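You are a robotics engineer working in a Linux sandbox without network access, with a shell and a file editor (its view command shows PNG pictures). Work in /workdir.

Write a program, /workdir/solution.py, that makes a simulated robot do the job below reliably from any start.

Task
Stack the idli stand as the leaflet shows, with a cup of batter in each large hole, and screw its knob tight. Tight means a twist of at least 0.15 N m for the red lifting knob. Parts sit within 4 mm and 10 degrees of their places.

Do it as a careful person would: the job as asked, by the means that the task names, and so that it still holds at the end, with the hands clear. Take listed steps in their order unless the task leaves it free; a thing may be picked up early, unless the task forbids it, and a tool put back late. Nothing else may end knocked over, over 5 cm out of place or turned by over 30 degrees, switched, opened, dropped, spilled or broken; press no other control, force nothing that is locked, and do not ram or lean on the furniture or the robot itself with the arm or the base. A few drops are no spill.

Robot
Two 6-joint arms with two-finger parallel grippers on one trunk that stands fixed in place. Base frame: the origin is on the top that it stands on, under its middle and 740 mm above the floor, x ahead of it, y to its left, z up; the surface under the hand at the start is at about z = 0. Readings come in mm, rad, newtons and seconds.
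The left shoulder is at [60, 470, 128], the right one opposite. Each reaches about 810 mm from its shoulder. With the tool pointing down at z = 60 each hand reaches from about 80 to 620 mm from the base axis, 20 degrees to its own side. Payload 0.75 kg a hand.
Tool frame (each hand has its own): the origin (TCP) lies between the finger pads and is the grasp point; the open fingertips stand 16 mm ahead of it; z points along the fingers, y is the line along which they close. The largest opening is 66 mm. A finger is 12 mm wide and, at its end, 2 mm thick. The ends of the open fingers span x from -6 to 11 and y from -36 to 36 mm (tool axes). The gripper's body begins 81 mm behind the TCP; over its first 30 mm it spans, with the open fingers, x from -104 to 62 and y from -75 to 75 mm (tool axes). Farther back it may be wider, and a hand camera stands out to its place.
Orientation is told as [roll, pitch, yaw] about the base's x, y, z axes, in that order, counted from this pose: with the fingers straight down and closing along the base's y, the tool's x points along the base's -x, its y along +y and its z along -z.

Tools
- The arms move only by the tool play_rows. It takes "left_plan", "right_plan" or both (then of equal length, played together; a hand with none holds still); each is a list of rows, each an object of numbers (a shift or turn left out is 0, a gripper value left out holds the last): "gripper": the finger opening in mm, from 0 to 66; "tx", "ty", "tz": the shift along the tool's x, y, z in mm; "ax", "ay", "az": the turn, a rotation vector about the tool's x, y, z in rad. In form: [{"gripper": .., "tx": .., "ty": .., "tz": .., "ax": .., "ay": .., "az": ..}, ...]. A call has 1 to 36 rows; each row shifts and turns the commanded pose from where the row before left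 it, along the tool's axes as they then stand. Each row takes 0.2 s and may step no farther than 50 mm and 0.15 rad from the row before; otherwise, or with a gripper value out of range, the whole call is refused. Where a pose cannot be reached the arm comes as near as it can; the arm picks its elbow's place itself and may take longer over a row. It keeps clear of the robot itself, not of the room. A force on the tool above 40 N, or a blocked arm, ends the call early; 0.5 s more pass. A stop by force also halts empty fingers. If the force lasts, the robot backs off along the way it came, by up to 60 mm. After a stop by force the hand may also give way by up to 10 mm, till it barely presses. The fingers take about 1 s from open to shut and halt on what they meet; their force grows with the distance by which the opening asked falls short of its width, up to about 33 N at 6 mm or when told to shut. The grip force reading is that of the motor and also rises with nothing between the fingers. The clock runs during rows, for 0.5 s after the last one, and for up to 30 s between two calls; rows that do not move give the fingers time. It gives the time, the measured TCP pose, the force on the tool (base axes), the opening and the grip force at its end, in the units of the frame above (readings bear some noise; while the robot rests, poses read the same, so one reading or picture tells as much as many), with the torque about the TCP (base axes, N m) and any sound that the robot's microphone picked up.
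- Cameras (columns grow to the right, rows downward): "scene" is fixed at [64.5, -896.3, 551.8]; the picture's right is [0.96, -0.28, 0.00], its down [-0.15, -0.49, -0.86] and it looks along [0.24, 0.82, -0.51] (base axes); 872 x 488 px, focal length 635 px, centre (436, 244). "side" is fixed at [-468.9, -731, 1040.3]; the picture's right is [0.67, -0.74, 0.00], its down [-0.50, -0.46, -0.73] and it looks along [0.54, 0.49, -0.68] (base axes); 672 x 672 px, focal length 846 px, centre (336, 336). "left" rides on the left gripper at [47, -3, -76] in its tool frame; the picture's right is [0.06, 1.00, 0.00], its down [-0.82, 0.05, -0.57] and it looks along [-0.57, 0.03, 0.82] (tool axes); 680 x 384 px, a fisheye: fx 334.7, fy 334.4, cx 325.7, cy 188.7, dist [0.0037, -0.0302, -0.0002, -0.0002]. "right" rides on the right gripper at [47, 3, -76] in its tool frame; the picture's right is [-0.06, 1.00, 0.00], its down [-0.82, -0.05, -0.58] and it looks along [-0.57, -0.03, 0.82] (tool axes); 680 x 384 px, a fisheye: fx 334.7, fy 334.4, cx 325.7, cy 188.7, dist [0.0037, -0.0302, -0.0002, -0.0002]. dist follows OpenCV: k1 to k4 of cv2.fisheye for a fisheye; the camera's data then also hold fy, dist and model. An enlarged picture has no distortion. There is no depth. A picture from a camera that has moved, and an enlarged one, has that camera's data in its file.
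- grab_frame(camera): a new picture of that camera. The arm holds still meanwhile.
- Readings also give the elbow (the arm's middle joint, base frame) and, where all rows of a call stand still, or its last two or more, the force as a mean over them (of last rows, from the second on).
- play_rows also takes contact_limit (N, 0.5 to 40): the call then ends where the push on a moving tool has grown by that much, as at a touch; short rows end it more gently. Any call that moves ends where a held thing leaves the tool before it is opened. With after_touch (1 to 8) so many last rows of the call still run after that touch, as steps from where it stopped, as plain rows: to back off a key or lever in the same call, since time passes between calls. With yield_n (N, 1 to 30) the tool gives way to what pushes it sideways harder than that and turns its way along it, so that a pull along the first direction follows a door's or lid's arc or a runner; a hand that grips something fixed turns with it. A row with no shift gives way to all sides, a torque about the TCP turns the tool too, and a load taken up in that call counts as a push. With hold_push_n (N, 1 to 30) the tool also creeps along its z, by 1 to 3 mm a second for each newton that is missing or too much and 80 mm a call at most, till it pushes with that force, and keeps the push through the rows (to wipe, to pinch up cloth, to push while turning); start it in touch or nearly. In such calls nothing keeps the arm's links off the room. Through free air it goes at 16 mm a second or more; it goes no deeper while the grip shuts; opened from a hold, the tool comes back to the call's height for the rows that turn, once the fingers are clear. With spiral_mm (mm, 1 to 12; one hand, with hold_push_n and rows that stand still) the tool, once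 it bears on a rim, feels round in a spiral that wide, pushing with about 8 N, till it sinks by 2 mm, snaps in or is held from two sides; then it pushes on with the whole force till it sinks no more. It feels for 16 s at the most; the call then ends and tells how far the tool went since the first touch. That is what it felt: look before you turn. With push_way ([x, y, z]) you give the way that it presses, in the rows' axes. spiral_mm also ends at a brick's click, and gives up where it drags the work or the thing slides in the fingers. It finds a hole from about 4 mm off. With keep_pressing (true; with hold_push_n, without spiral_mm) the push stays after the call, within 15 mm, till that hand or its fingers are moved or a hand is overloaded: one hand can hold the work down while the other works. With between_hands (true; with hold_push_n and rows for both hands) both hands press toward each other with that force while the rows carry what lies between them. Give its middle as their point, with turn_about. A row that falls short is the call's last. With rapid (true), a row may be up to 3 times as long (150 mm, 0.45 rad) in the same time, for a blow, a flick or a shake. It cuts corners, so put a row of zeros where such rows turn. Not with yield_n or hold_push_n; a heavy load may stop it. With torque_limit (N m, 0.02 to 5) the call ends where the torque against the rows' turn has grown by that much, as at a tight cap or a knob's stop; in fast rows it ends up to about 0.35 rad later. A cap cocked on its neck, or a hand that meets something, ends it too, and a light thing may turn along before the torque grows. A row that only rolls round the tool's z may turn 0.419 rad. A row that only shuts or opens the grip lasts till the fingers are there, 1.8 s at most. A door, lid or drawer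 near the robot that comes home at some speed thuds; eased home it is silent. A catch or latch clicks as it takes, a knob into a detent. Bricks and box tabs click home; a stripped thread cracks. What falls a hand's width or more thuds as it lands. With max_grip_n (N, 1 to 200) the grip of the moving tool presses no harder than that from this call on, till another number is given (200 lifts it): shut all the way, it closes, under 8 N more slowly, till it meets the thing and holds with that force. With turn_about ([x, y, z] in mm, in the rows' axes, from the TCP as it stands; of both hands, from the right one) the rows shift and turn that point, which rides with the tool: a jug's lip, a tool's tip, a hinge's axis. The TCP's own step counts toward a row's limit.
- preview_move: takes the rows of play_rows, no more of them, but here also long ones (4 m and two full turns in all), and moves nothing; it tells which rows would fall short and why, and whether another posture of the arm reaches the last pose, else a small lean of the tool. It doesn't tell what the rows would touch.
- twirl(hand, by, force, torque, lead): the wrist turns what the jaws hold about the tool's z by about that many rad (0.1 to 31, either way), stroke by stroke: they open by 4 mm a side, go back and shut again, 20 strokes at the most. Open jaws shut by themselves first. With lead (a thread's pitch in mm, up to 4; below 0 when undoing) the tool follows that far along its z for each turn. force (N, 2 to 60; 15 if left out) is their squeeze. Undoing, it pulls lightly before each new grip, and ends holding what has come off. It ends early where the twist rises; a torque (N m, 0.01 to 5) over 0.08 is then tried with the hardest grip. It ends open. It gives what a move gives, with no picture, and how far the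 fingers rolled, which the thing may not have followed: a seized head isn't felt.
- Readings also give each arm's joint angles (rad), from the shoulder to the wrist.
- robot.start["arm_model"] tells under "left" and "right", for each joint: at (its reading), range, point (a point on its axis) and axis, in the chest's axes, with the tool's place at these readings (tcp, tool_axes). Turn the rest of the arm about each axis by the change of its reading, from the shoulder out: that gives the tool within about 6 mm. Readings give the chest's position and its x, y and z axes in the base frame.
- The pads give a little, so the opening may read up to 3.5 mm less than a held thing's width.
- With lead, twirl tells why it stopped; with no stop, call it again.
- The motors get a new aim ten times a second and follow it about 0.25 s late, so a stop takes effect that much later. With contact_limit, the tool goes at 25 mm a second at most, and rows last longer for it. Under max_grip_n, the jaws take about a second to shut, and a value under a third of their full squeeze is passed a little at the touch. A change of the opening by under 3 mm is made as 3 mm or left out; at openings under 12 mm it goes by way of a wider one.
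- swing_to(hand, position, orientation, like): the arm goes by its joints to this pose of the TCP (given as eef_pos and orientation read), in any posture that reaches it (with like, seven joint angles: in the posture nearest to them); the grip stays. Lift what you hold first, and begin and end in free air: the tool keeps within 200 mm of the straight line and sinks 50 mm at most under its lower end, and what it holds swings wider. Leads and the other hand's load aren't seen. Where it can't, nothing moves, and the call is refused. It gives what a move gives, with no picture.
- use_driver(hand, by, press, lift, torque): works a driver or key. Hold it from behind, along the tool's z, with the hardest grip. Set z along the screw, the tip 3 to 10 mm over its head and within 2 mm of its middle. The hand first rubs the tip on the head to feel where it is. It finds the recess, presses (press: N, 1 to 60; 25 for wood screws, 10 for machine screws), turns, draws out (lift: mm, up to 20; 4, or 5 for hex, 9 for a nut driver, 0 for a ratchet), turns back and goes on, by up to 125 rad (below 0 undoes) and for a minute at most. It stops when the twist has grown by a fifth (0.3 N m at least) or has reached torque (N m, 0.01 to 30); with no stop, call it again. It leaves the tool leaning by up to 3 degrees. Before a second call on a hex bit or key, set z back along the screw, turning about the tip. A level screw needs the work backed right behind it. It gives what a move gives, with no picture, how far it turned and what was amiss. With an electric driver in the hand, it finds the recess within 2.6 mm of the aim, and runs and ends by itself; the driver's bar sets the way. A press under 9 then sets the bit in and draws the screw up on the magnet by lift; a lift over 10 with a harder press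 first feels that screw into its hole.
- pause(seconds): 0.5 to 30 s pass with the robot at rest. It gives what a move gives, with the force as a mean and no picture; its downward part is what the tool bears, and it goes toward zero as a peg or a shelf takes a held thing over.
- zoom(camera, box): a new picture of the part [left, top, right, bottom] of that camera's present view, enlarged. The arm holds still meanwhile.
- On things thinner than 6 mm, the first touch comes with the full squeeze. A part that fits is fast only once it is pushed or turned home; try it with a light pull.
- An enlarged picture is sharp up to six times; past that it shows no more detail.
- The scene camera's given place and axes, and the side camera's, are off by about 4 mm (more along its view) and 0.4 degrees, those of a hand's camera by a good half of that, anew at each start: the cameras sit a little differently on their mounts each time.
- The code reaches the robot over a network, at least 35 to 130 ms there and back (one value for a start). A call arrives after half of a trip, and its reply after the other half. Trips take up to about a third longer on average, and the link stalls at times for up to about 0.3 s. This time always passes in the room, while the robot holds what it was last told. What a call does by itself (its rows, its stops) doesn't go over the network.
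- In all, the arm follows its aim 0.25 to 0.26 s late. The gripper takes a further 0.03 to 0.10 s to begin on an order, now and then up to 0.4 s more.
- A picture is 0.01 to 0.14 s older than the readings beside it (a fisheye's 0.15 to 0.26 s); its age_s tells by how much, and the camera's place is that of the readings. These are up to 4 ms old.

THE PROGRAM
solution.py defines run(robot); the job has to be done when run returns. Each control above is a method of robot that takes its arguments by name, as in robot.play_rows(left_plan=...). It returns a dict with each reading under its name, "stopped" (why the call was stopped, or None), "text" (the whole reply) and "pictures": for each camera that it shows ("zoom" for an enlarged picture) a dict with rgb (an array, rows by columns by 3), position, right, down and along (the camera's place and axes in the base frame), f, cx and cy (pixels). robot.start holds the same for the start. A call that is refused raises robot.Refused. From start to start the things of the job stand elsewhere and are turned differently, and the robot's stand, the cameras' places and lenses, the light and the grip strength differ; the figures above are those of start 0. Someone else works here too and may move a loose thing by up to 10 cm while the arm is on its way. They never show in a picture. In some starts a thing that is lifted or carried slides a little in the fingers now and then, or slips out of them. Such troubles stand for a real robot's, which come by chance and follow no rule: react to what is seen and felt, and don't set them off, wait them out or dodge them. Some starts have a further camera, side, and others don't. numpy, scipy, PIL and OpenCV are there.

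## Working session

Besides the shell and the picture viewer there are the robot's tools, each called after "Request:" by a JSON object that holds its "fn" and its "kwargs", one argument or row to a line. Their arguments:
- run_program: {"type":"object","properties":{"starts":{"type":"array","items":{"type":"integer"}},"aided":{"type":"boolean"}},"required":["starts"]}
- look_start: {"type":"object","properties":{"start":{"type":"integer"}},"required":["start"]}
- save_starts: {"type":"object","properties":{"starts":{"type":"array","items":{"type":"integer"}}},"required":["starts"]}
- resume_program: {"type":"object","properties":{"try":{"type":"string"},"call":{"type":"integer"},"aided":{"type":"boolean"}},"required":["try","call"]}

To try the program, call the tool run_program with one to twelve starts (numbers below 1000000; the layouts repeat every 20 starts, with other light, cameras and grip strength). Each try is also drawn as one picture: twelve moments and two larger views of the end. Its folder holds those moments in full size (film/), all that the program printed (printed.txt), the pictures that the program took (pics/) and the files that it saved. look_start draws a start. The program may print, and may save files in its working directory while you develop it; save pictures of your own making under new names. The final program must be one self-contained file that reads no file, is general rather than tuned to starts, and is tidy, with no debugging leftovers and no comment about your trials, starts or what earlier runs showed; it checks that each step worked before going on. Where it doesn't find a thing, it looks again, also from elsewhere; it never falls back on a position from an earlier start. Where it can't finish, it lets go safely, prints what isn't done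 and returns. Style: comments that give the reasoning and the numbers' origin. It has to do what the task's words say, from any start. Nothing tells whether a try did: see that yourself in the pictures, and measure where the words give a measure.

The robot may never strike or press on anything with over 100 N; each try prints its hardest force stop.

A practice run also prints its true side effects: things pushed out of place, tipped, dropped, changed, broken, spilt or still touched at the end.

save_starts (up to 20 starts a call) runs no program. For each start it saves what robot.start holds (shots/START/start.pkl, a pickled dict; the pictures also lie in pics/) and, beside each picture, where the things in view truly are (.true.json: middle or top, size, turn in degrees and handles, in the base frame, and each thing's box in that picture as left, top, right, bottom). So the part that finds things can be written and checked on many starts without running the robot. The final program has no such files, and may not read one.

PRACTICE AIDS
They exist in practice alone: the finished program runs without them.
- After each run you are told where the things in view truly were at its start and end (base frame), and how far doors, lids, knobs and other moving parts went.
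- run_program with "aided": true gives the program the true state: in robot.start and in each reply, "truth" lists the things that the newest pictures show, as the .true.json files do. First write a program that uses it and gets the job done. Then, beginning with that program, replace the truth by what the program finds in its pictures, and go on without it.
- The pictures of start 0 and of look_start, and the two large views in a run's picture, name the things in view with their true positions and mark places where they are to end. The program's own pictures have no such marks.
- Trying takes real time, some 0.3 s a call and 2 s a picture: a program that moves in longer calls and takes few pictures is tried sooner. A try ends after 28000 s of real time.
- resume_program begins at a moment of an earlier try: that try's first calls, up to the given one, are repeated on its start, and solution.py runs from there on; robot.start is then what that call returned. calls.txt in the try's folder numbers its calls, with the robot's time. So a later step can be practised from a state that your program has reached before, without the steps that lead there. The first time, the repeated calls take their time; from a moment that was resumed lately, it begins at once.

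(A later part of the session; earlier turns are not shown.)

```bash
cd /workdir && ls -la . dev
```

```text
.:
total 84
drwxr-xr-x  7 agent agent  4096 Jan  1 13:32 .
drwxr-xr-x 22 root  root   4096 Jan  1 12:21 ..
drwxr-xr-x  2 agent agent  4096 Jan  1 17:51 dev
-rw-r--r--  1 agent agent   609 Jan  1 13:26 mont.py
drwxr-xr-x  2 agent agent  4096 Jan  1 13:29 pics
drwxr-xr-x 18 agent agent  4096 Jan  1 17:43 runs
drwxr-xr-x 22 agent agent  4096 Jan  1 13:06 shots
-rw-r--r--  1 agent agent 37750 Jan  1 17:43 solution.py
drwxr-xr-x  3 agent agent  4096 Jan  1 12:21 start0
-rw-r--r--  1 agent agent   663 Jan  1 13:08 summ.py

dev:
total 372
drwxr-xr-x 2 agent agent  4096 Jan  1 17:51 .
drwxr-xr-x 7 agent agent  4096 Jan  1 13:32 ..
-rw-r--r-- 1 agent agent  1727 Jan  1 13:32 base0.py
-rw-r--r-- 1 agent agent   121 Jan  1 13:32 build.py
-rw-r--r-- 1 agent agent   597 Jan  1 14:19 cal0.pkl
-rw-r--r-- 1 agent agent   597 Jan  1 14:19 cal1.pkl
-rw-r--r-- 1 agent agent   597 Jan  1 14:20 cal2.pkl
-rw-r--r-- 1 agent agent 35758 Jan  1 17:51 core.py
-rw-r--r-- 1 agent agent 33434 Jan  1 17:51 core_v1.py
-rw-r--r-- 1 agent agent   597 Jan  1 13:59 err0.pkl
-rw-r--r-- 1 agent agent 71478 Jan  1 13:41 err1.pkl
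-rw-r--r-- 1 agent agent  2713 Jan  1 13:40 err1.py
-rw-r--r-- 1 agent agent  2718 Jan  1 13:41 err2.py
-rw-r--r-- 1 agent agent  1380 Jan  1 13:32 expA.py
-rw-r--r-- 1 agent agent  1754 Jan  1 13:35 expB.py
-rw-r--r-- 1 agent agent  1251 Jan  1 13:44 expC.py
-rw-r--r-- 1 agent agent   852 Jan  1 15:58 expD.py
-rw-r--r-- 1 agent agent  1717 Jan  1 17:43 expE.py
-rw-r--r-- 1 agent agent  2178 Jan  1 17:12 expK.py
-rw-r--r-- 1 agent agent   616 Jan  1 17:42 fitview.py
-rw-r--r-- 1 agent agent  1384 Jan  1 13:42 fr1.py
-rw-r--r-- 1 agent agent  1125 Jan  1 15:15 fr2.py
-rw-r--r-- 1 agent agent  1669 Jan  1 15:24 fr3.py
-rw-r--r-- 1 agent agent  1322 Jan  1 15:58 fr4.py
-rw-r--r-- 1 agent agent   546 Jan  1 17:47 fr5.py
-rw-r--r-- 1 agent agent   683 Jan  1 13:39 geo1.py
-rw-r--r-- 1 agent agent  1283 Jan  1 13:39 geo2.py
-rw-r--r-- 1 agent agent   575 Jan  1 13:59 geo3.py
-rw-r--r-- 1 agent agent  2033 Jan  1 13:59 geo4.py
-rw-r--r-- 1 agent agent 11717 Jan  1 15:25 job.py
-rw-r--r-- 1 agent agent 11717 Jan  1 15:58 job_v1.py
-rw-r--r-- 1 agent agent  1120 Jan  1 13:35 kin0.py
-rw-r--r-- 1 agent agent  2597 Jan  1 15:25 log.py
-rw-r--r-- 1 agent agent   700 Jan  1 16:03 mkstate.py
-rw-r--r-- 1 agent agent  1610 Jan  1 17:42 off.py
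-rw-r--r-- 1 agent agent  7302 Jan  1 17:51 parts.py
-rw-r--r-- 1 agent agent  6492 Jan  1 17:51 parts_v1.py
-rw-r--r-- 1 agent agent   441 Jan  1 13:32 rd.py
-rw-r--r-- 1 agent agent  7353 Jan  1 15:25 scene.py
-rw-r--r-- 1 agent agent   766 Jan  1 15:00 show.py
-rw-r--r-- 1 agent agent  5526 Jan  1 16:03 state.py
-rw-r--r-- 1 agent agent  6491 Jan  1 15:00 survey.py
-rw-r--r-- 1 agent agent  6491 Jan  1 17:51 survey_v1.py
-rw-r--r-- 1 agent agent  2500 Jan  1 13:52 t1.py
-rw-r--r-- 1 agent agent  3032 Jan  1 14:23 t2.py
-rw-r--r-- 1 agent agent  1172 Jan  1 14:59 t3.py
-rw-r--r-- 1 agent agent  1325 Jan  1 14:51 t4.py
-rw-r--r-- 1 agent agent  1667 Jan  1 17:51 t5.py
-rw-r--r-- 1 agent agent  3930 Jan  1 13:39 vis0.py
-rw-r--r-- 1 agent agent   629 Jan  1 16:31 z1.py
```

```bash
cd /workdir && cat dev/core.py
```

```text
"""Stack the idli stand: cups, spacers and plates in the leaflet's order, then washer and knob.

The arms' readings are off by degrees while the post leaves half a millimetre of play, so the
program first calibrates both arms from hand-camera pictures of the parts, and then looks again
from close by before every grip and every fit. Lengths are in mm, angles in rad.
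"""
import itertools

import cv2
import numpy as np
from scipy.sparse.csgraph import dijkstra
from scipy.spatial import ConvexHull
from scipy.spatial.transform import Rotation

UP = np.array([0.0, 0.0, 1.0])
DEG = np.pi / 180


class Setback(Exception):
    """Something did not go as planned, but the step can be tried again; the message says what."""


class Stuck(Exception):
    """The job cannot be finished; the message says why."""


# ---------------------------------------------------------------- geometry

def rotation(vector):
    return cv2.Rodrigues(np.asarray(vector, float))[0]


def rotation_vector(matrix):
    return Rotation.from_matrix(matrix).as_rotvec()


def pose(point=(0, 0, 0), axes=np.eye(3)):
    result = np.eye(4)
    result[:3, :3], result[:3, 3] = axes, point
    return result


def level_pose(point, yaw=0.0):
    return pose(point, rotation(UP * yaw))


def inverse(frame):
    return pose(-frame[:3, 3] @ frame[:3, :3], frame[:3, :3].T)


def carry(frame, points):
    """Points given in a frame, expressed in that frame's parent."""
    return np.asarray(points, float) @ frame[:3, :3].T + frame[:3, 3]


def shifted(frame, shift):
    return pose(frame[:3, 3] + shift, frame[:3, :3])


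def difference(goal, frame):
    """The shift and the rotation vector (parent's axes) that lead from frame to goal."""
    return np.r_[goal[:3, 3] - frame[:3, 3], rotation_vector(goal[:3, :3] @ frame[:3, :3].T)]


def nudged(frame, step):
    return pose(frame[:3, 3] + step[:3], rotation(step[3:]) @ frame[:3, :3])


def yaw_of(frame):
    return np.arctan2(frame[1, 0], frame[0, 0])


def tilt_of(frame):
    return np.arccos(np.clip(frame[2, 2], -1, 1))


def wrap(angle, period=2 * np.pi):
    return (angle + period / 2) % period - period / 2


def unit(vectors):
    return vectors / (np.linalg.norm(vectors, axis=-1, keepdims=True) + 1e-12)


FINGERS_DOWN = np.diag([-1.0, 1.0, -1.0])
WRIST = np.array([0.0, 0.0, -200.0])  # where the three wrist axes meet, in the tool frame


def heading(tool):
    """The yaw of a tool, told by its closing line, which stays level whatever the lean."""
    return np.arctan2(-tool[0, 1], tool[1, 1])


def tool_axes(yaw, lean):
    """Fingers down with a level closing line. A negative lean brings the camera over the tips."""
    return rotation(UP * yaw) @ rotation([0, -lean, 0]) @ FINGERS_DOWN


def ring(radius, z, count, centre=(0, 0)):
    """Points on a level circle, each with its direction along the circle (six columns)."""
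    angle = (np.arange(count) + 0.3) * 2 * np.pi / count
    cos, sin = np.cos(angle), np.sin(angle)
    return np.c_[centre[0] + radius * cos, centre[1] + radius * sin, z + 0 * cos, -sin, cos, 0 * cos]


def line(start, end, count):
    start, end = np.asarray(start, float), np.asarray(end, float)
    along = (np.arange(count)[:, None] + 0.5) / count
    return np.c_[start + along * (end - start), np.tile(unit(end - start), (count, 1))]


class Solid:
    """A convex body, to tell what it hides from a camera and how near it comes to things."""

    def __init__(self, corners, planes=None):
        self.corners = np.asarray(corners, float)
        self.planes = planes
        if planes is None:
            self.planes = np.unique(ConvexHull(self.corners).equations.round(5), axis=0)

    @staticmethod
    def box(xs, ys, zs):
        return Solid([(x, y, z) for x in xs for y in ys for z in zs])

    @staticmethod
    def drum(radius, bottom, top):
        # A thin post needs corners all along it, or a hand could pass between its ends unnoticed.
        levels = np.linspace(bottom, top, 2 + int((top - bottom) / (2 * radius)))
        return Solid(np.vstack([ring(radius * 1.02, z, 16)[:, :3] for z in levels]))

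    def at(self, frame):
        normals = self.planes[:, :3] @ frame[:3, :3].T
        return Solid(carry(frame, self.corners), np.c_[normals, self.planes[:, 3] - normals @ frame[:3, 3]])

    def distance(self, points):
        """A lower bound of each point's distance; negative inside."""
        return (points @ self.planes[:, :3].T + self.planes[:, 3]).max(1)

    def hides(self, eye, points, margin):
        outside = self.planes[:, :3] @ eye + self.planes[:, 3] - margin
        rate = (points - eye) @ self.planes[:, :3].T
        meet = -outside / np.where(np.abs(rate) < 1e-9, 1e-9, rate)
        enter = np.where(rate < 0, meet, 0).max(1)
        leave = np.where(rate >= 0, meet, 1).min(1)
        return np.maximum(enter, 0) < np.minimum(leave, 1)


# The hand in its tool frame: the robot's data sheet, and pictures of it for the tapers.
FINGER = np.array([(x, y, 16) for x in (-4, 9) for y in (0, 2)]
                  + [(x, y, -32) for x in (-25, 27) for y in (0, 18)]
                  + [(x, y, -81) for x in (-25, 27) for y in (0, 20)], float)
HAND_BODY = [Solid.box((-32, 32), (-76, 76), (-120, -81)),     # rail
             Solid.box((30, 62), (-14, 14), (-92, -68)),       # camera
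             Solid.box((-104, -30), (-23, 23), (-135, -92)),   # bracket
             Solid.box((-35, 35), (-35, 35), (-230, -120))]    # wrist
FINGER_SOLIDS = [Solid(FINGER), Solid(FINGER * [1, -1, 1])]
WIDE_OPEN = 66.0
STILL = {'tx': 0.0}  # a row that does not move


def fingers(gap):
    return [solid.at(pose([0, side * gap / 2, 0])) for solid, side in zip(FINGER_SOLIDS, (1, -1))]


# ---------------------------------------------------------------- pictures

def edge_field(image):
    """Each pixel's edge as a vector of length up to 1. Its angle is doubled, so that it does not
    matter which side of the edge is the brighter one."""
    dx, dy = (cv2.Sobel(image, cv2.CV_32F, *order) / 8 for order in ((1, 0), (0, 1)))
    xx, yy, xy = (dx * dx).sum(2), (dy * dy).sum(2), (dx * dy).sum(2)
    return np.dstack([xx - yy, 2 * xy]) / (xx + yy + 30)[..., None]


def edge_code(along):
    """What edge_field holds on sharp edges that run along these directions."""
    doubled = 2 * np.arctan2(along[:, 0], -along[:, 1])
    return np.c_[np.cos(doubled), np.sin(doubled)]


class Picture:
    """A hand camera's picture, with the joint angles at which it was taken."""

    def __init__(self, data, arm, scale=1.0):
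        self.arm, self.gap = arm, arm.gap
        self.angles = arm.angles_for(camera_pose(data) @ inverse(arm.mount), arm.angles)
        self.focal = np.array([data['f'], data.get('fy', data['f'])])
        self.fisheye = data['dist'] if data.get('model') == 'fisheye' else None
        # Whole pictures count from a pixel's corner, enlarged ones from its middle.
        self.centre = np.array([data['cx'], data['cy']], float) - 0.5 * (self.fisheye is not None)
        self.rgb = data['rgb']
        if scale < 1:
            self.rgb = cv2.resize(self.rgb, None, fx=scale, fy=scale, interpolation=cv2.INTER_AREA)
            self.focal, self.centre = self.focal * scale, (self.centre + 0.5) * scale - 0.5
        self.size = np.array(self.rgb.shape[1::-1])
        # The square root evens out the contrast of edges in dark and in bright parts.
        self.image = cv2.GaussianBlur(np.sqrt(self.rgb.astype(np.float32) * 255), (0, 0), 0.9)

    @property
    def tool(self):
        return self.arm.true_tool(self.angles)

    @property
    def camera(self):
        return self.tool @ self.arm.true_mount()

    def project(self, points):
        """Pixels of points that are given in the camera's frame."""
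        if self.fisheye is None:
            return points[..., :2] / np.maximum(points[..., 2:], 1e-3) * self.focal + self.centre
        off_axis = np.hypot(points[..., 0], points[..., 1]) + 1e-9
        angle = np.arctan2(off_axis, points[..., 2])
        bent = angle * np.polyval([*self.fisheye[::-1], 1], np.minimum(angle, 1.3) ** 2)
        return points[..., :2] * (bent / off_axis)[..., None] * self.focal + self.centre

    def shows(self, points, solids=(), margin=2.0):
        """Which points (camera frame) are in the picture, and behind neither a finger nor a solid."""
        pixels = self.project(points)
        seen = (points[:, 2] > 0.5 * np.linalg.norm(points, axis=1))  # the fisheye is black past 60 degrees
        seen &= ((pixels > 3) & (pixels < self.size - 4)).all(1)
        to_camera = inverse(self.arm.true_mount())
        for finger in fingers(self.gap):
            seen[seen] = ~finger.at(to_camera).hides(np.zeros(3), points[seen], margin)
        if solids:
            to_camera = inverse(self.camera)
            for solid in solids:
                seen[seen] = ~solid.at(to_camera).hides(np.zeros(3), points[seen], 0.0)
        return seen

    def sample(self, pixels, image=None):
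        pixels = pixels.astype(np.float32)
        return cv2.remap(self.image if image is None else image, pixels[..., 0], pixels[..., 1],
                         cv2.INTER_LINEAR, borderMode=cv2.BORDER_REPLICATE)

    def colours(self, points, solids=()):
        """The colours at points (base frame), and which of the points the picture shows."""
        points = carry(inverse(self.camera), points)
        return self.sample(self.project(points)[None], self.rgb)[0].astype(float), self.shows(points, solids)

    def edge_offsets(self, pixels, normals, reach):
        """How far along each normal the likeliest edge lies, and its contrast."""
        step = max(0.5, reach / 16)
        offsets = np.arange(-reach - 2 * step, reach + 2.01 * step, step)
        profile = self.sample(pixels[:, None] + offsets[None, :, None] * normals[:, None])
        slope = np.linalg.norm(profile[:, 2:] - profile[:, :-2], axis=-1) / np.sqrt(2 * step)
        offsets, inner = offsets[1:-1], slope[:, 1:-1]
        peaks = (inner >= slope[:, :-2]) & (inner > slope[:, 2:])
        merit = peaks * np.minimum(inner, 25) * np.exp(-(offsets[1:-1] / reach) ** 2)
        row, best = np.arange(len(pixels)), merit.argmax(1) + 1
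        before, peak, after = (slope[row, best + k] for k in (-1, 0, 1))
        fraction = np.clip(0.5 * (before - after) / np.minimum(before - 2 * peak + after, -1e-6), -1, 1)
        return offsets[best] + fraction * step, peak * (merit.max(1) > 0)

    def fit(self, outline, guess, spread, reach, solids=()):
        """Move an outline from its guessed pose (base frame) onto the picture's edges.

        outline(eye) gives points and directions in the thing's frame; spread is how far the guess
        may be off (shift and turn, base axes); reach is how far edges are sought at first, in mm.
        """
        camera = self.camera
        start = frame = inverse(camera) @ guess
        to_camera = np.kron(np.eye(2), camera[:3, :3].T)
        prior = to_camera @ np.diag(1 / np.square(spread, dtype=float)) @ to_camera.T
        widest = max(3.0, reach * self.focal[0] / np.linalg.norm(frame[:3, 3]))
        for width in [*np.geomspace(widest, 2.5, 6), 2.0]:
            model = outline(inverse(frame)[:3, 3])
            total = len(model)
            model = model[self.shows(carry(frame, model[:, :3]), solids)]
            if len(model) < 12:
                return None
            points = carry(frame, model[:, :3])
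            pixels = self.project(points)
            along = unit(self.project(points + 0.05 * model[:, 3:] @ frame[:3, :3].T) - pixels)
            normals = np.c_[-along[:, 1], along[:, 0]]
            offsets, contrast = self.edge_offsets(pixels, normals, width)
            targets = pixels + offsets[:, None] * normals
            slopes = np.stack([((self.project(points + 0.01 * axis) - pixels) * normals).sum(1) / 0.01
                               for axis in np.eye(3)], 1)
            jacobian = np.c_[slopes, np.cross(points - frame[:3, 3], slopes)]
            for _ in range(4):
                miss = ((targets - self.project(carry(frame, model[:, :3]))) * normals).sum(1)
                # Grain gives slopes of up to about 3; wrong edges are damped by their distance.
                weight = np.clip((contrast - 2) / 8, 0, 1) / (1 + (miss / (0.35 * width)) ** 2) ** 2
                information = jacobian.T @ (jacobian * weight[:, None])
                pull = jacobian.T @ (miss * weight) + prior @ difference(start, frame)
                frame = nudged(frame, np.linalg.solve(information + prior, pull))
        hits = np.count_nonzero((np.abs(miss) < 1.2) & (contrast > 3))
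        return Sighting(self, frame, information, hits / len(model), hits / total)

    def seek(self, outline, guess, within, turns=(0.0,), solids=()):
        """Try all level shifts of up to within mm, and turns, and return the pose that lies best on edges.

        This goes before a fit where many edges run side by side, so that the nearest is often wrong.
        """
        to_camera, field = inverse(self.camera), edge_field(self.image)
        grain = np.linalg.norm(carry(to_camera, guess[:3, 3])) / self.focal[0]  # one pixel
        steps = np.arange(-within, within + grain, grain)
        shifts = np.array([(x, y, 0) for x in steps for y in steps])
        best, merit = guess, 0
        for turn in turns:
            frame = to_camera @ guess @ level_pose((0, 0, 0), turn)
            model = outline(inverse(frame)[:3, 3])
            model = model[self.shows(carry(frame, model[:, :3]), solids)]
            if len(model) < 12:
                continue
            points = carry(frame, model[:, :3])
            along = self.project(points + 0.05 * model[:, 3:] @ frame[:3, :3].T) - self.project(points)
            pixels = self.project(points + (shifts @ to_camera[:3, :3].T)[:, None])
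            merits = (self.sample(pixels, field) * edge_code(along)).sum(2).mean(1)
            if merits.max() > merit:
                best, merit = shifted(guess, shifts[merits.argmax()]) @ level_pose((0, 0, 0), turn), merits.max()
        return best

    def from_above(self, z, centre, half, grain):
        """The plane at height z as seen from straight above: colours, what is valid, and places."""
        steps = np.arange(-half, half + grain, grain)
        places = np.stack([*np.meshgrid(centre[0] + steps, centre[1] + steps), np.full((len(steps),) * 2, z)], -1)
        points = carry(inverse(self.camera), places)
        sparse = points[::3, ::3]
        valid = self.shows(sparse.reshape(-1, 3)).reshape(sparse.shape[:2]).repeat(3, 0).repeat(3, 1)
        return self.sample(self.project(points)), valid[:len(steps), :len(steps)], places

    def matches(self, outline, z, centre, half, grain, yaws=(0.0,), least=0.25):
        """Level poses at which edges run as the outline's do, the best first."""
        size = np.abs(outline[:, :2]).max() + 2 * grain
        image, valid, places = self.from_above(z, centre, half + size, grain)
        field = cv2.GaussianBlur(edge_field(image) * valid[..., None], (0, 0), 1.0)
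< truncated lines 328-434 >
...):
        errors = self.errors
        torques = self.gravity_torques(angles) if torques is None else torques
        turn = rotation(errors[9:12])
        base = pose(errors[6:9] + self.shoulder - turn @ self.shoulder, turn)
        return self.chain(angles + errors[:6] + np.r_[0, errors[18:22] * torques, 0], base, errors[22:])

    def true_tool(self, angles):
        return self.true_chain(angles)[0]

    def true_mount(self):
        return self.mount @ pose(self.errors[12:15], rotation(self.errors[15:18]))

    @property
    def tool(self):
        return self.true_tool(self.angles)

    def sensitivity(self, angles, torques, seen):
        """The base-frame pose of something seen by the camera, and how each error moves it."""
        tool, axes, pivots, links = self.true_chain(angles, torques)
        camera = tool @ self.true_mount()
        frame = camera @ seen

        def turns(about, through):
            return np.c_[np.cross(about, frame[:3, 3] - through), about]

        def shifts(along):
            return np.c_[along, np.zeros((3, 3))]

        joints, camera_axes = turns(axes, pivots), camera[:3, :3].T
        return frame, camera, np.vstack([joints, shifts(np.eye(3)), turns(np.eye(3), self.shoulder),
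                                         shifts(camera_axes), turns(camera_axes, camera[:3, 3]),
                                         joints[1:5] * torques[:, None], shifts(links)]).T

    def angles_for(self, goal, angles, chain=None):
        """Newton's method from the given angles; by the readings' geometry unless a chain is given."""
        scale = np.r_[1, 1, 1, 200, 200, 200]
        for _ in range(25):
            tool, axes, pivots, _ = (chain or self.chain)(angles)
            miss = difference(goal, tool) * scale
            if np.abs(miss).max() < 0.01:
                break
            jacobian = np.c_[np.cross(axes, tool[:3, 3] - pivots), axes].T * scale[:, None]
            step = np.linalg.solve(jacobian.T @ jacobian + 4 * np.eye(6), jacobian.T @ miss)
            angles = angles + step / max(1, np.abs(step).max() / 0.5)
            angles[2] = max(angles[2], self.limits[2, 0])
        return angles

    def strain(self, tool):
        """How far the wrist is from the shoulder, and how far the hand is turned from straight out."""
        wrist = carry(tool, WRIST) - self.shoulder
        return np.linalg.norm(wrist), abs(wrap(heading(tool) - np.arctan2(wrist[1], wrist[0])))

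    def is_easy(self, tool):
        """A quick test of reach, with room for corrections: the arm is 606 mm long, the hand turns 175 degrees."""
        stretch, twist = self.strain(tool)
        return 150 < stretch < 595 and twist < 165 * DEG

    def reach(self, goal, angles=None):
        """The angles that put the true tool at goal, or None if a joint would come near its end."""
        wrist = carry(goal, WRIST) - self.shoulder
        if np.linalg.norm(wrist) > 603:
            return None
        if angles is None:
            side = self.axes[0, 2]
            angles = np.array([side * np.arctan2(wrist[1], wrist[0]), 0, 1.5, 0, 1.4, 0])
            angles[5] = wrap(angles[0] - side * heading(goal))
            angles = self.angles_for(goal, angles)
            angles[5] = wrap(angles[5])
        torques = self.gravity_torques(angles)
        angles = self.angles_for(goal, angles, lambda trial: self.true_chain(trial, torques))
        inside = (angles > self.limits[:, 0] + 0.06).all() and (angles < self.limits[:, 1] - 0.06).all()
        there = np.abs(difference(goal, self.true_chain(angles, torques)[0])).max() < 0.05
        return angles if inside and there else None

    def lag(self, angles, push):
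        """How far the command is ahead of joints at these angles."""
        load = np.r_[0, self.gravity_torques(angles), 0]
        return push * (self.PLAY + self.PLAY_PER_LOAD * np.abs(load)) - self.SAG * load + self.bias

    def anchor(self):
        """Rows count from the commanded pose, which no reading tells: set it, without moving the arm."""
        self.push, self.bias = np.zeros(6), np.zeros(6)
        aim = self.angles + self.lag(self.angles, 0)
        command = self.chain(aim)[0]
        orientation = Rotation.from_matrix(command[:3, :3] @ FINGERS_DOWN).as_euler('xyz')
        self.read(self.robot.swing_to(hand=self.name, position=command[:3, 3].tolist(), orientation=orientation.tolist(),
                                      like=np.insert(self.angles, 2, 0).tolist()))
        self.aim = aim

    def play(self, rows, **options):
        """Play rows; tells why the robot stopped early, if it did. The command is then no longer known."""
        self.read(self.robot.play_rows(**{self.name + '_plan': rows}, **options))
        if self.reply['stopped']:
            self.aim = None
        return self.reply['stopped']

    def follow(self, path, touching=False):
        """Play a list of joint angles, the command leading each joint by what it will lag.

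        What a move through free air ends short is added to later commands, though not in full:
        the joints stick and jump by chance, too.
        """
        if self.aim is None:
            self.anchor()
        aim, push, before, rows = self.aim, self.push, self.angles, []
        for angles in path:
            # Undoing the play of shoulder or elbow is too coarse a step for errors of a few mrad.
            push = np.clip(push + (angles - before) / [0.0005, 0.002, 0.002, 0.001, 0.001, 0.001], -1, 1)
            command, aim, before = self.chain(aim)[0], angles + self.lag(angles, push), angles
            step = difference(inverse(command) @ self.chain(aim)[0], np.eye(4))
            rows.append(dict(zip(('tx', 'ty', 'tz', 'ax', 'ay', 'az'), step.tolist())))
        stopped = self.play(rows + [STILL] * 2)
        if stopped:
            raise Setback(f'the {self.name} hand was {stopped}')
        self.aim, self.push = aim, push
        if not touching:
            self.bias = self.bias + 0.7 * np.clip(path[-1] - self.angles, -0.02, 0.02)

    def roll(self, angle, step, **options):
        """Turn the last joint alone, by about step a row; tells whether it got all the way."""
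        if self.aim is None:
            self.anchor()
        count = int(np.ceil(abs(angle) / step))
        if self.play([{'az': angle / count}] * count + [STILL] * 2, **options):
            return False
        self.aim = self.aim + np.r_[np.zeros(5), angle]
        return True

    def way(self, start, goal):
        """The poses between two poses, by share of the way.

        The wrist goes round the shoulder and the hand never turns through the gap in its range,
        so the whole way is in reach if its ends are. The turn about the vertical is kept apart
        from the change of lean, which leaves a held thing level.
        """
        def polar(tool):
            x, y, _ = carry(tool, WRIST) - self.shoulder
            bearing = np.arctan2(y, x)
            return np.array([np.hypot(x, y), bearing, tool[2, 3], bearing + wrap(heading(tool) - bearing)])

        first, change = polar(start), polar(goal) - polar(start)
        rest = rotation_vector(start[:3, :3].T @ rotation(-UP * change[3]) @ goal[:3, :3])

        def at(share):
            radius, bearing, z, _ = first + share * change
            axes = rotation(UP * change[3] * share) @ start[:3, :3] @ rotation(rest * share)
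            x, y, _ = self.shoulder + radius * np.array([np.cos(bearing), np.sin(bearing), 0]) - axes @ WRIST
            return pose([x, y, z], axes)
        return at

    def line_to(self, goal, pace=30.0, touching=False):
        """Move the true tool to goal, at most pace mm a row, easing in and out."""
        if self.reach(goal) is None:
            raise Setback(f'the {self.name} hand cannot reach {goal[:3, 3].round()}')
        at = self.way(self.tool, goal)
        steps = np.array([difference(at(share + 0.1), at(share)) for share in np.arange(10) / 10])
        # A row may turn 0.15 rad, of which the joints' play can take up a fifth.
        rows = 10 * max(np.linalg.norm(steps[:, :3], axis=1).max() / pace, np.linalg.norm(steps[:, 3:], axis=1).max() / 0.11)
        count = max(int(np.ceil(rows)), 1)
        # A long soft end keeps the joints from swinging past.
        ramp = np.ones(min(count, 3) + 1)
        speeds = np.convolve(np.convolve(np.ones(count), ramp), ramp[1:])
        shares = np.cumsum(speeds) / speeds.sum()
        for part in np.array_split(shares, len(shares) // 34 + 1):
            angles, path = self.angles, []
            for share in part:
                angles = self.angles_for(at(share), angles, self.true_chain)
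                path.append(angles)
            self.follow(path, touching or part[-1] < shares[-1])

    def miss(self, goal, point=(0, 0, 0)):
        """How far a point of the tool frame is from where goal would put it."""
        return carry(self.tool, point) - carry(goal, point)

    def land(self, goal, point=(0, 0, 0), within=1.5, tries=3, pace=8.0):
        """Come down to goal through free air, till a point of the tool frame is within so many mm of its place.

        From rest the joints do not take small steps, they jump by 1 to 3 mm. So a miss is mended
        by rising a little and coming down again, with all joints in motion.
        """
        self.line_to(goal, pace)
        for _ in range(tries - 1):
            miss = self.miss(goal, point)
            if np.hypot(*miss[:2]) < within and abs(miss[2]) < 2:
                break
            self.follow([self.angles_for(shifted(goal, UP * z), self.angles, self.true_chain)
                         for z in (4, 7, 7, 5, 3, 1.2, 0)])

    def grip(self, gap, force=200):
        """Open or shut the fingers, and let them come to rest."""
        for rows in ([{'gripper': float(gap)}, STILL], [STILL] * 2):
            if self.play(rows, max_grip_n=force):
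                raise Setback(f'the {self.name} hand was {self.reply["stopped"]}')

    def look(self):
        return Picture(self.robot.grab_frame(camera=self.name)['pictures'][self.name], self)

    def look_closely(self, point, across):
        """An enlarged picture of about so many mm round a point (base frame), at 6 pixels to the mm."""
        whole = self.whole_picture
        point = carry(inverse(self.tool @ self.true_mount()), point)
        half = np.clip(across / 2 * whole.focal[0] / np.linalg.norm(point), 57, 180)  # 57: six times
        middle = np.clip(whole.project(point), half, whole.size - half)
        box = [int(value) for value in np.r_[middle - half, middle + half]]
        data = self.robot.zoom(camera=self.name, box=box)['pictures']['zoom']
        return Picture(data, self, 6 * np.linalg.norm(point) / data['f'])


# ---------------------------------------------------------------- calibration

class Mark:
    """A level thing that stands still, as a landmark: x, y, z and yaw of its frame."""

    def __init__(self, point, yaw=0.0, height_spread=0.2):
        self.state = np.r_[point, yaw].astype(float)
        self.height, self.height_spread = point[2], height_spread

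    @property
    def point(self):
        return self.state[:3].copy()

    @property
    def frame(self):
        return level_pose(self.state[:3], self.state[3])


class Calibration:
    """Finds the arms' errors and the landmarks' places that best explain all sightings."""

    def __init__(self, arms):
        self.arms, self.records, self.slots, self.covariance = arms, [], {}, None

    @staticmethod
    def record(sighting, mark, whole):
        """A plate's whole pose, or only the line of sight to a small round thing, with its weights."""
        frame = sighting.frame
        if whole:
            quarters = round((mark.state[3] - yaw_of(sighting.in_base)) / (np.pi / 2))
            frame = frame @ level_pose((0, 0, 0), quarters * np.pi / 2)
            # Neighbouring edge points err alike, hence the factor; the floor is what the arm model misses.
            spread = (6 * np.linalg.inv(sighting.information + 1e-3 * np.eye(6))
                      + np.diag([0.25 ** 2] * 3 + [0.0015 ** 2] * 3))
            weights = np.linalg.inv(np.linalg.cholesky(spread))
        else:
            across = np.linalg.svd(frame[None, :3, 3])[2][1:]
            weights = np.c_[across, np.zeros((2, 3))] / (0.3 + 0.002 * np.linalg.norm(frame[:3, 3]))
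        return sighting.arm, sighting.angles, sighting.arm.gravity_torques(sighting.angles), frame, weights, mark

    def add(self, sighting, mark, whole=True):
        self.records.append(self.record(sighting, mark, whole))

    def linearised(self, arm, angles, torques, seen, weights, mark):
        frame, camera, effects = arm.sensitivity(angles, torques, seen)
        weights = weights @ np.kron(np.eye(2), camera[:3, :3].T)
        jacobian = weights @ np.c_[effects, -np.eye(6)[:, [0, 1, 2, 5]]]
        return weights @ difference(mark.frame, frame), jacobian, np.r_[self.slots[arm], self.slots[mark]]

    def surprise(self, sighting, mark):
        """By how many standard deviations a plate is seen away from where it should be."""
        if mark not in self.slots:
            return 0.0
        miss, jacobian, where = self.linearised(*self.record(sighting, mark, True))
        spread = np.eye(6) + jacobian @ self.covariance[np.ix_(where, where)] @ jacobian.T
        return np.sqrt(miss @ np.linalg.solve(spread, miss) / 6)

    def solve(self, rounds=2):
        marks = list(dict.fromkeys(record[-1] for record in self.records))
        size = len(Arm.ERROR_SIZES)
        self.slots = {arm: np.arange(size) + size * index for index, arm in enumerate(self.arms)}
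        self.slots.update({mark: np.arange(4) + size * len(self.arms) + 4 * index for index, mark in enumerate(marks)})
        stiffness = 1 / np.concatenate([Arm.ERROR_SIZES] * len(self.arms)
                                       + [[300, 300, mark.height_spread, 3] for mark in marks]) ** 2
        for turn in range(rounds):
            normal = np.diag(stiffness)
            pull = stiffness * np.concatenate([-arm.errors for arm in self.arms]
                                              + [[0, 0, mark.height - mark.state[2], 0] for mark in marks])
            for record in self.records:
                miss, jacobian, where = self.linearised(*record)
                # Only the last round discounts outliers: before it everything may be far off.
                trust = 1 / (1 + np.mean(miss ** 2) / 6) if turn == rounds - 1 else 1
                normal[np.ix_(where, where)] += trust * jacobian.T @ jacobian
                pull[where] += trust * jacobian.T @ miss
            self.covariance = np.linalg.inv(normal)
            step = self.covariance @ pull
            for arm in self.arms:
                arm.errors = arm.errors + step[self.slots[arm]]
            for mark in marks:
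                mark.state = mark.state + step[self.slots[mark]]
```

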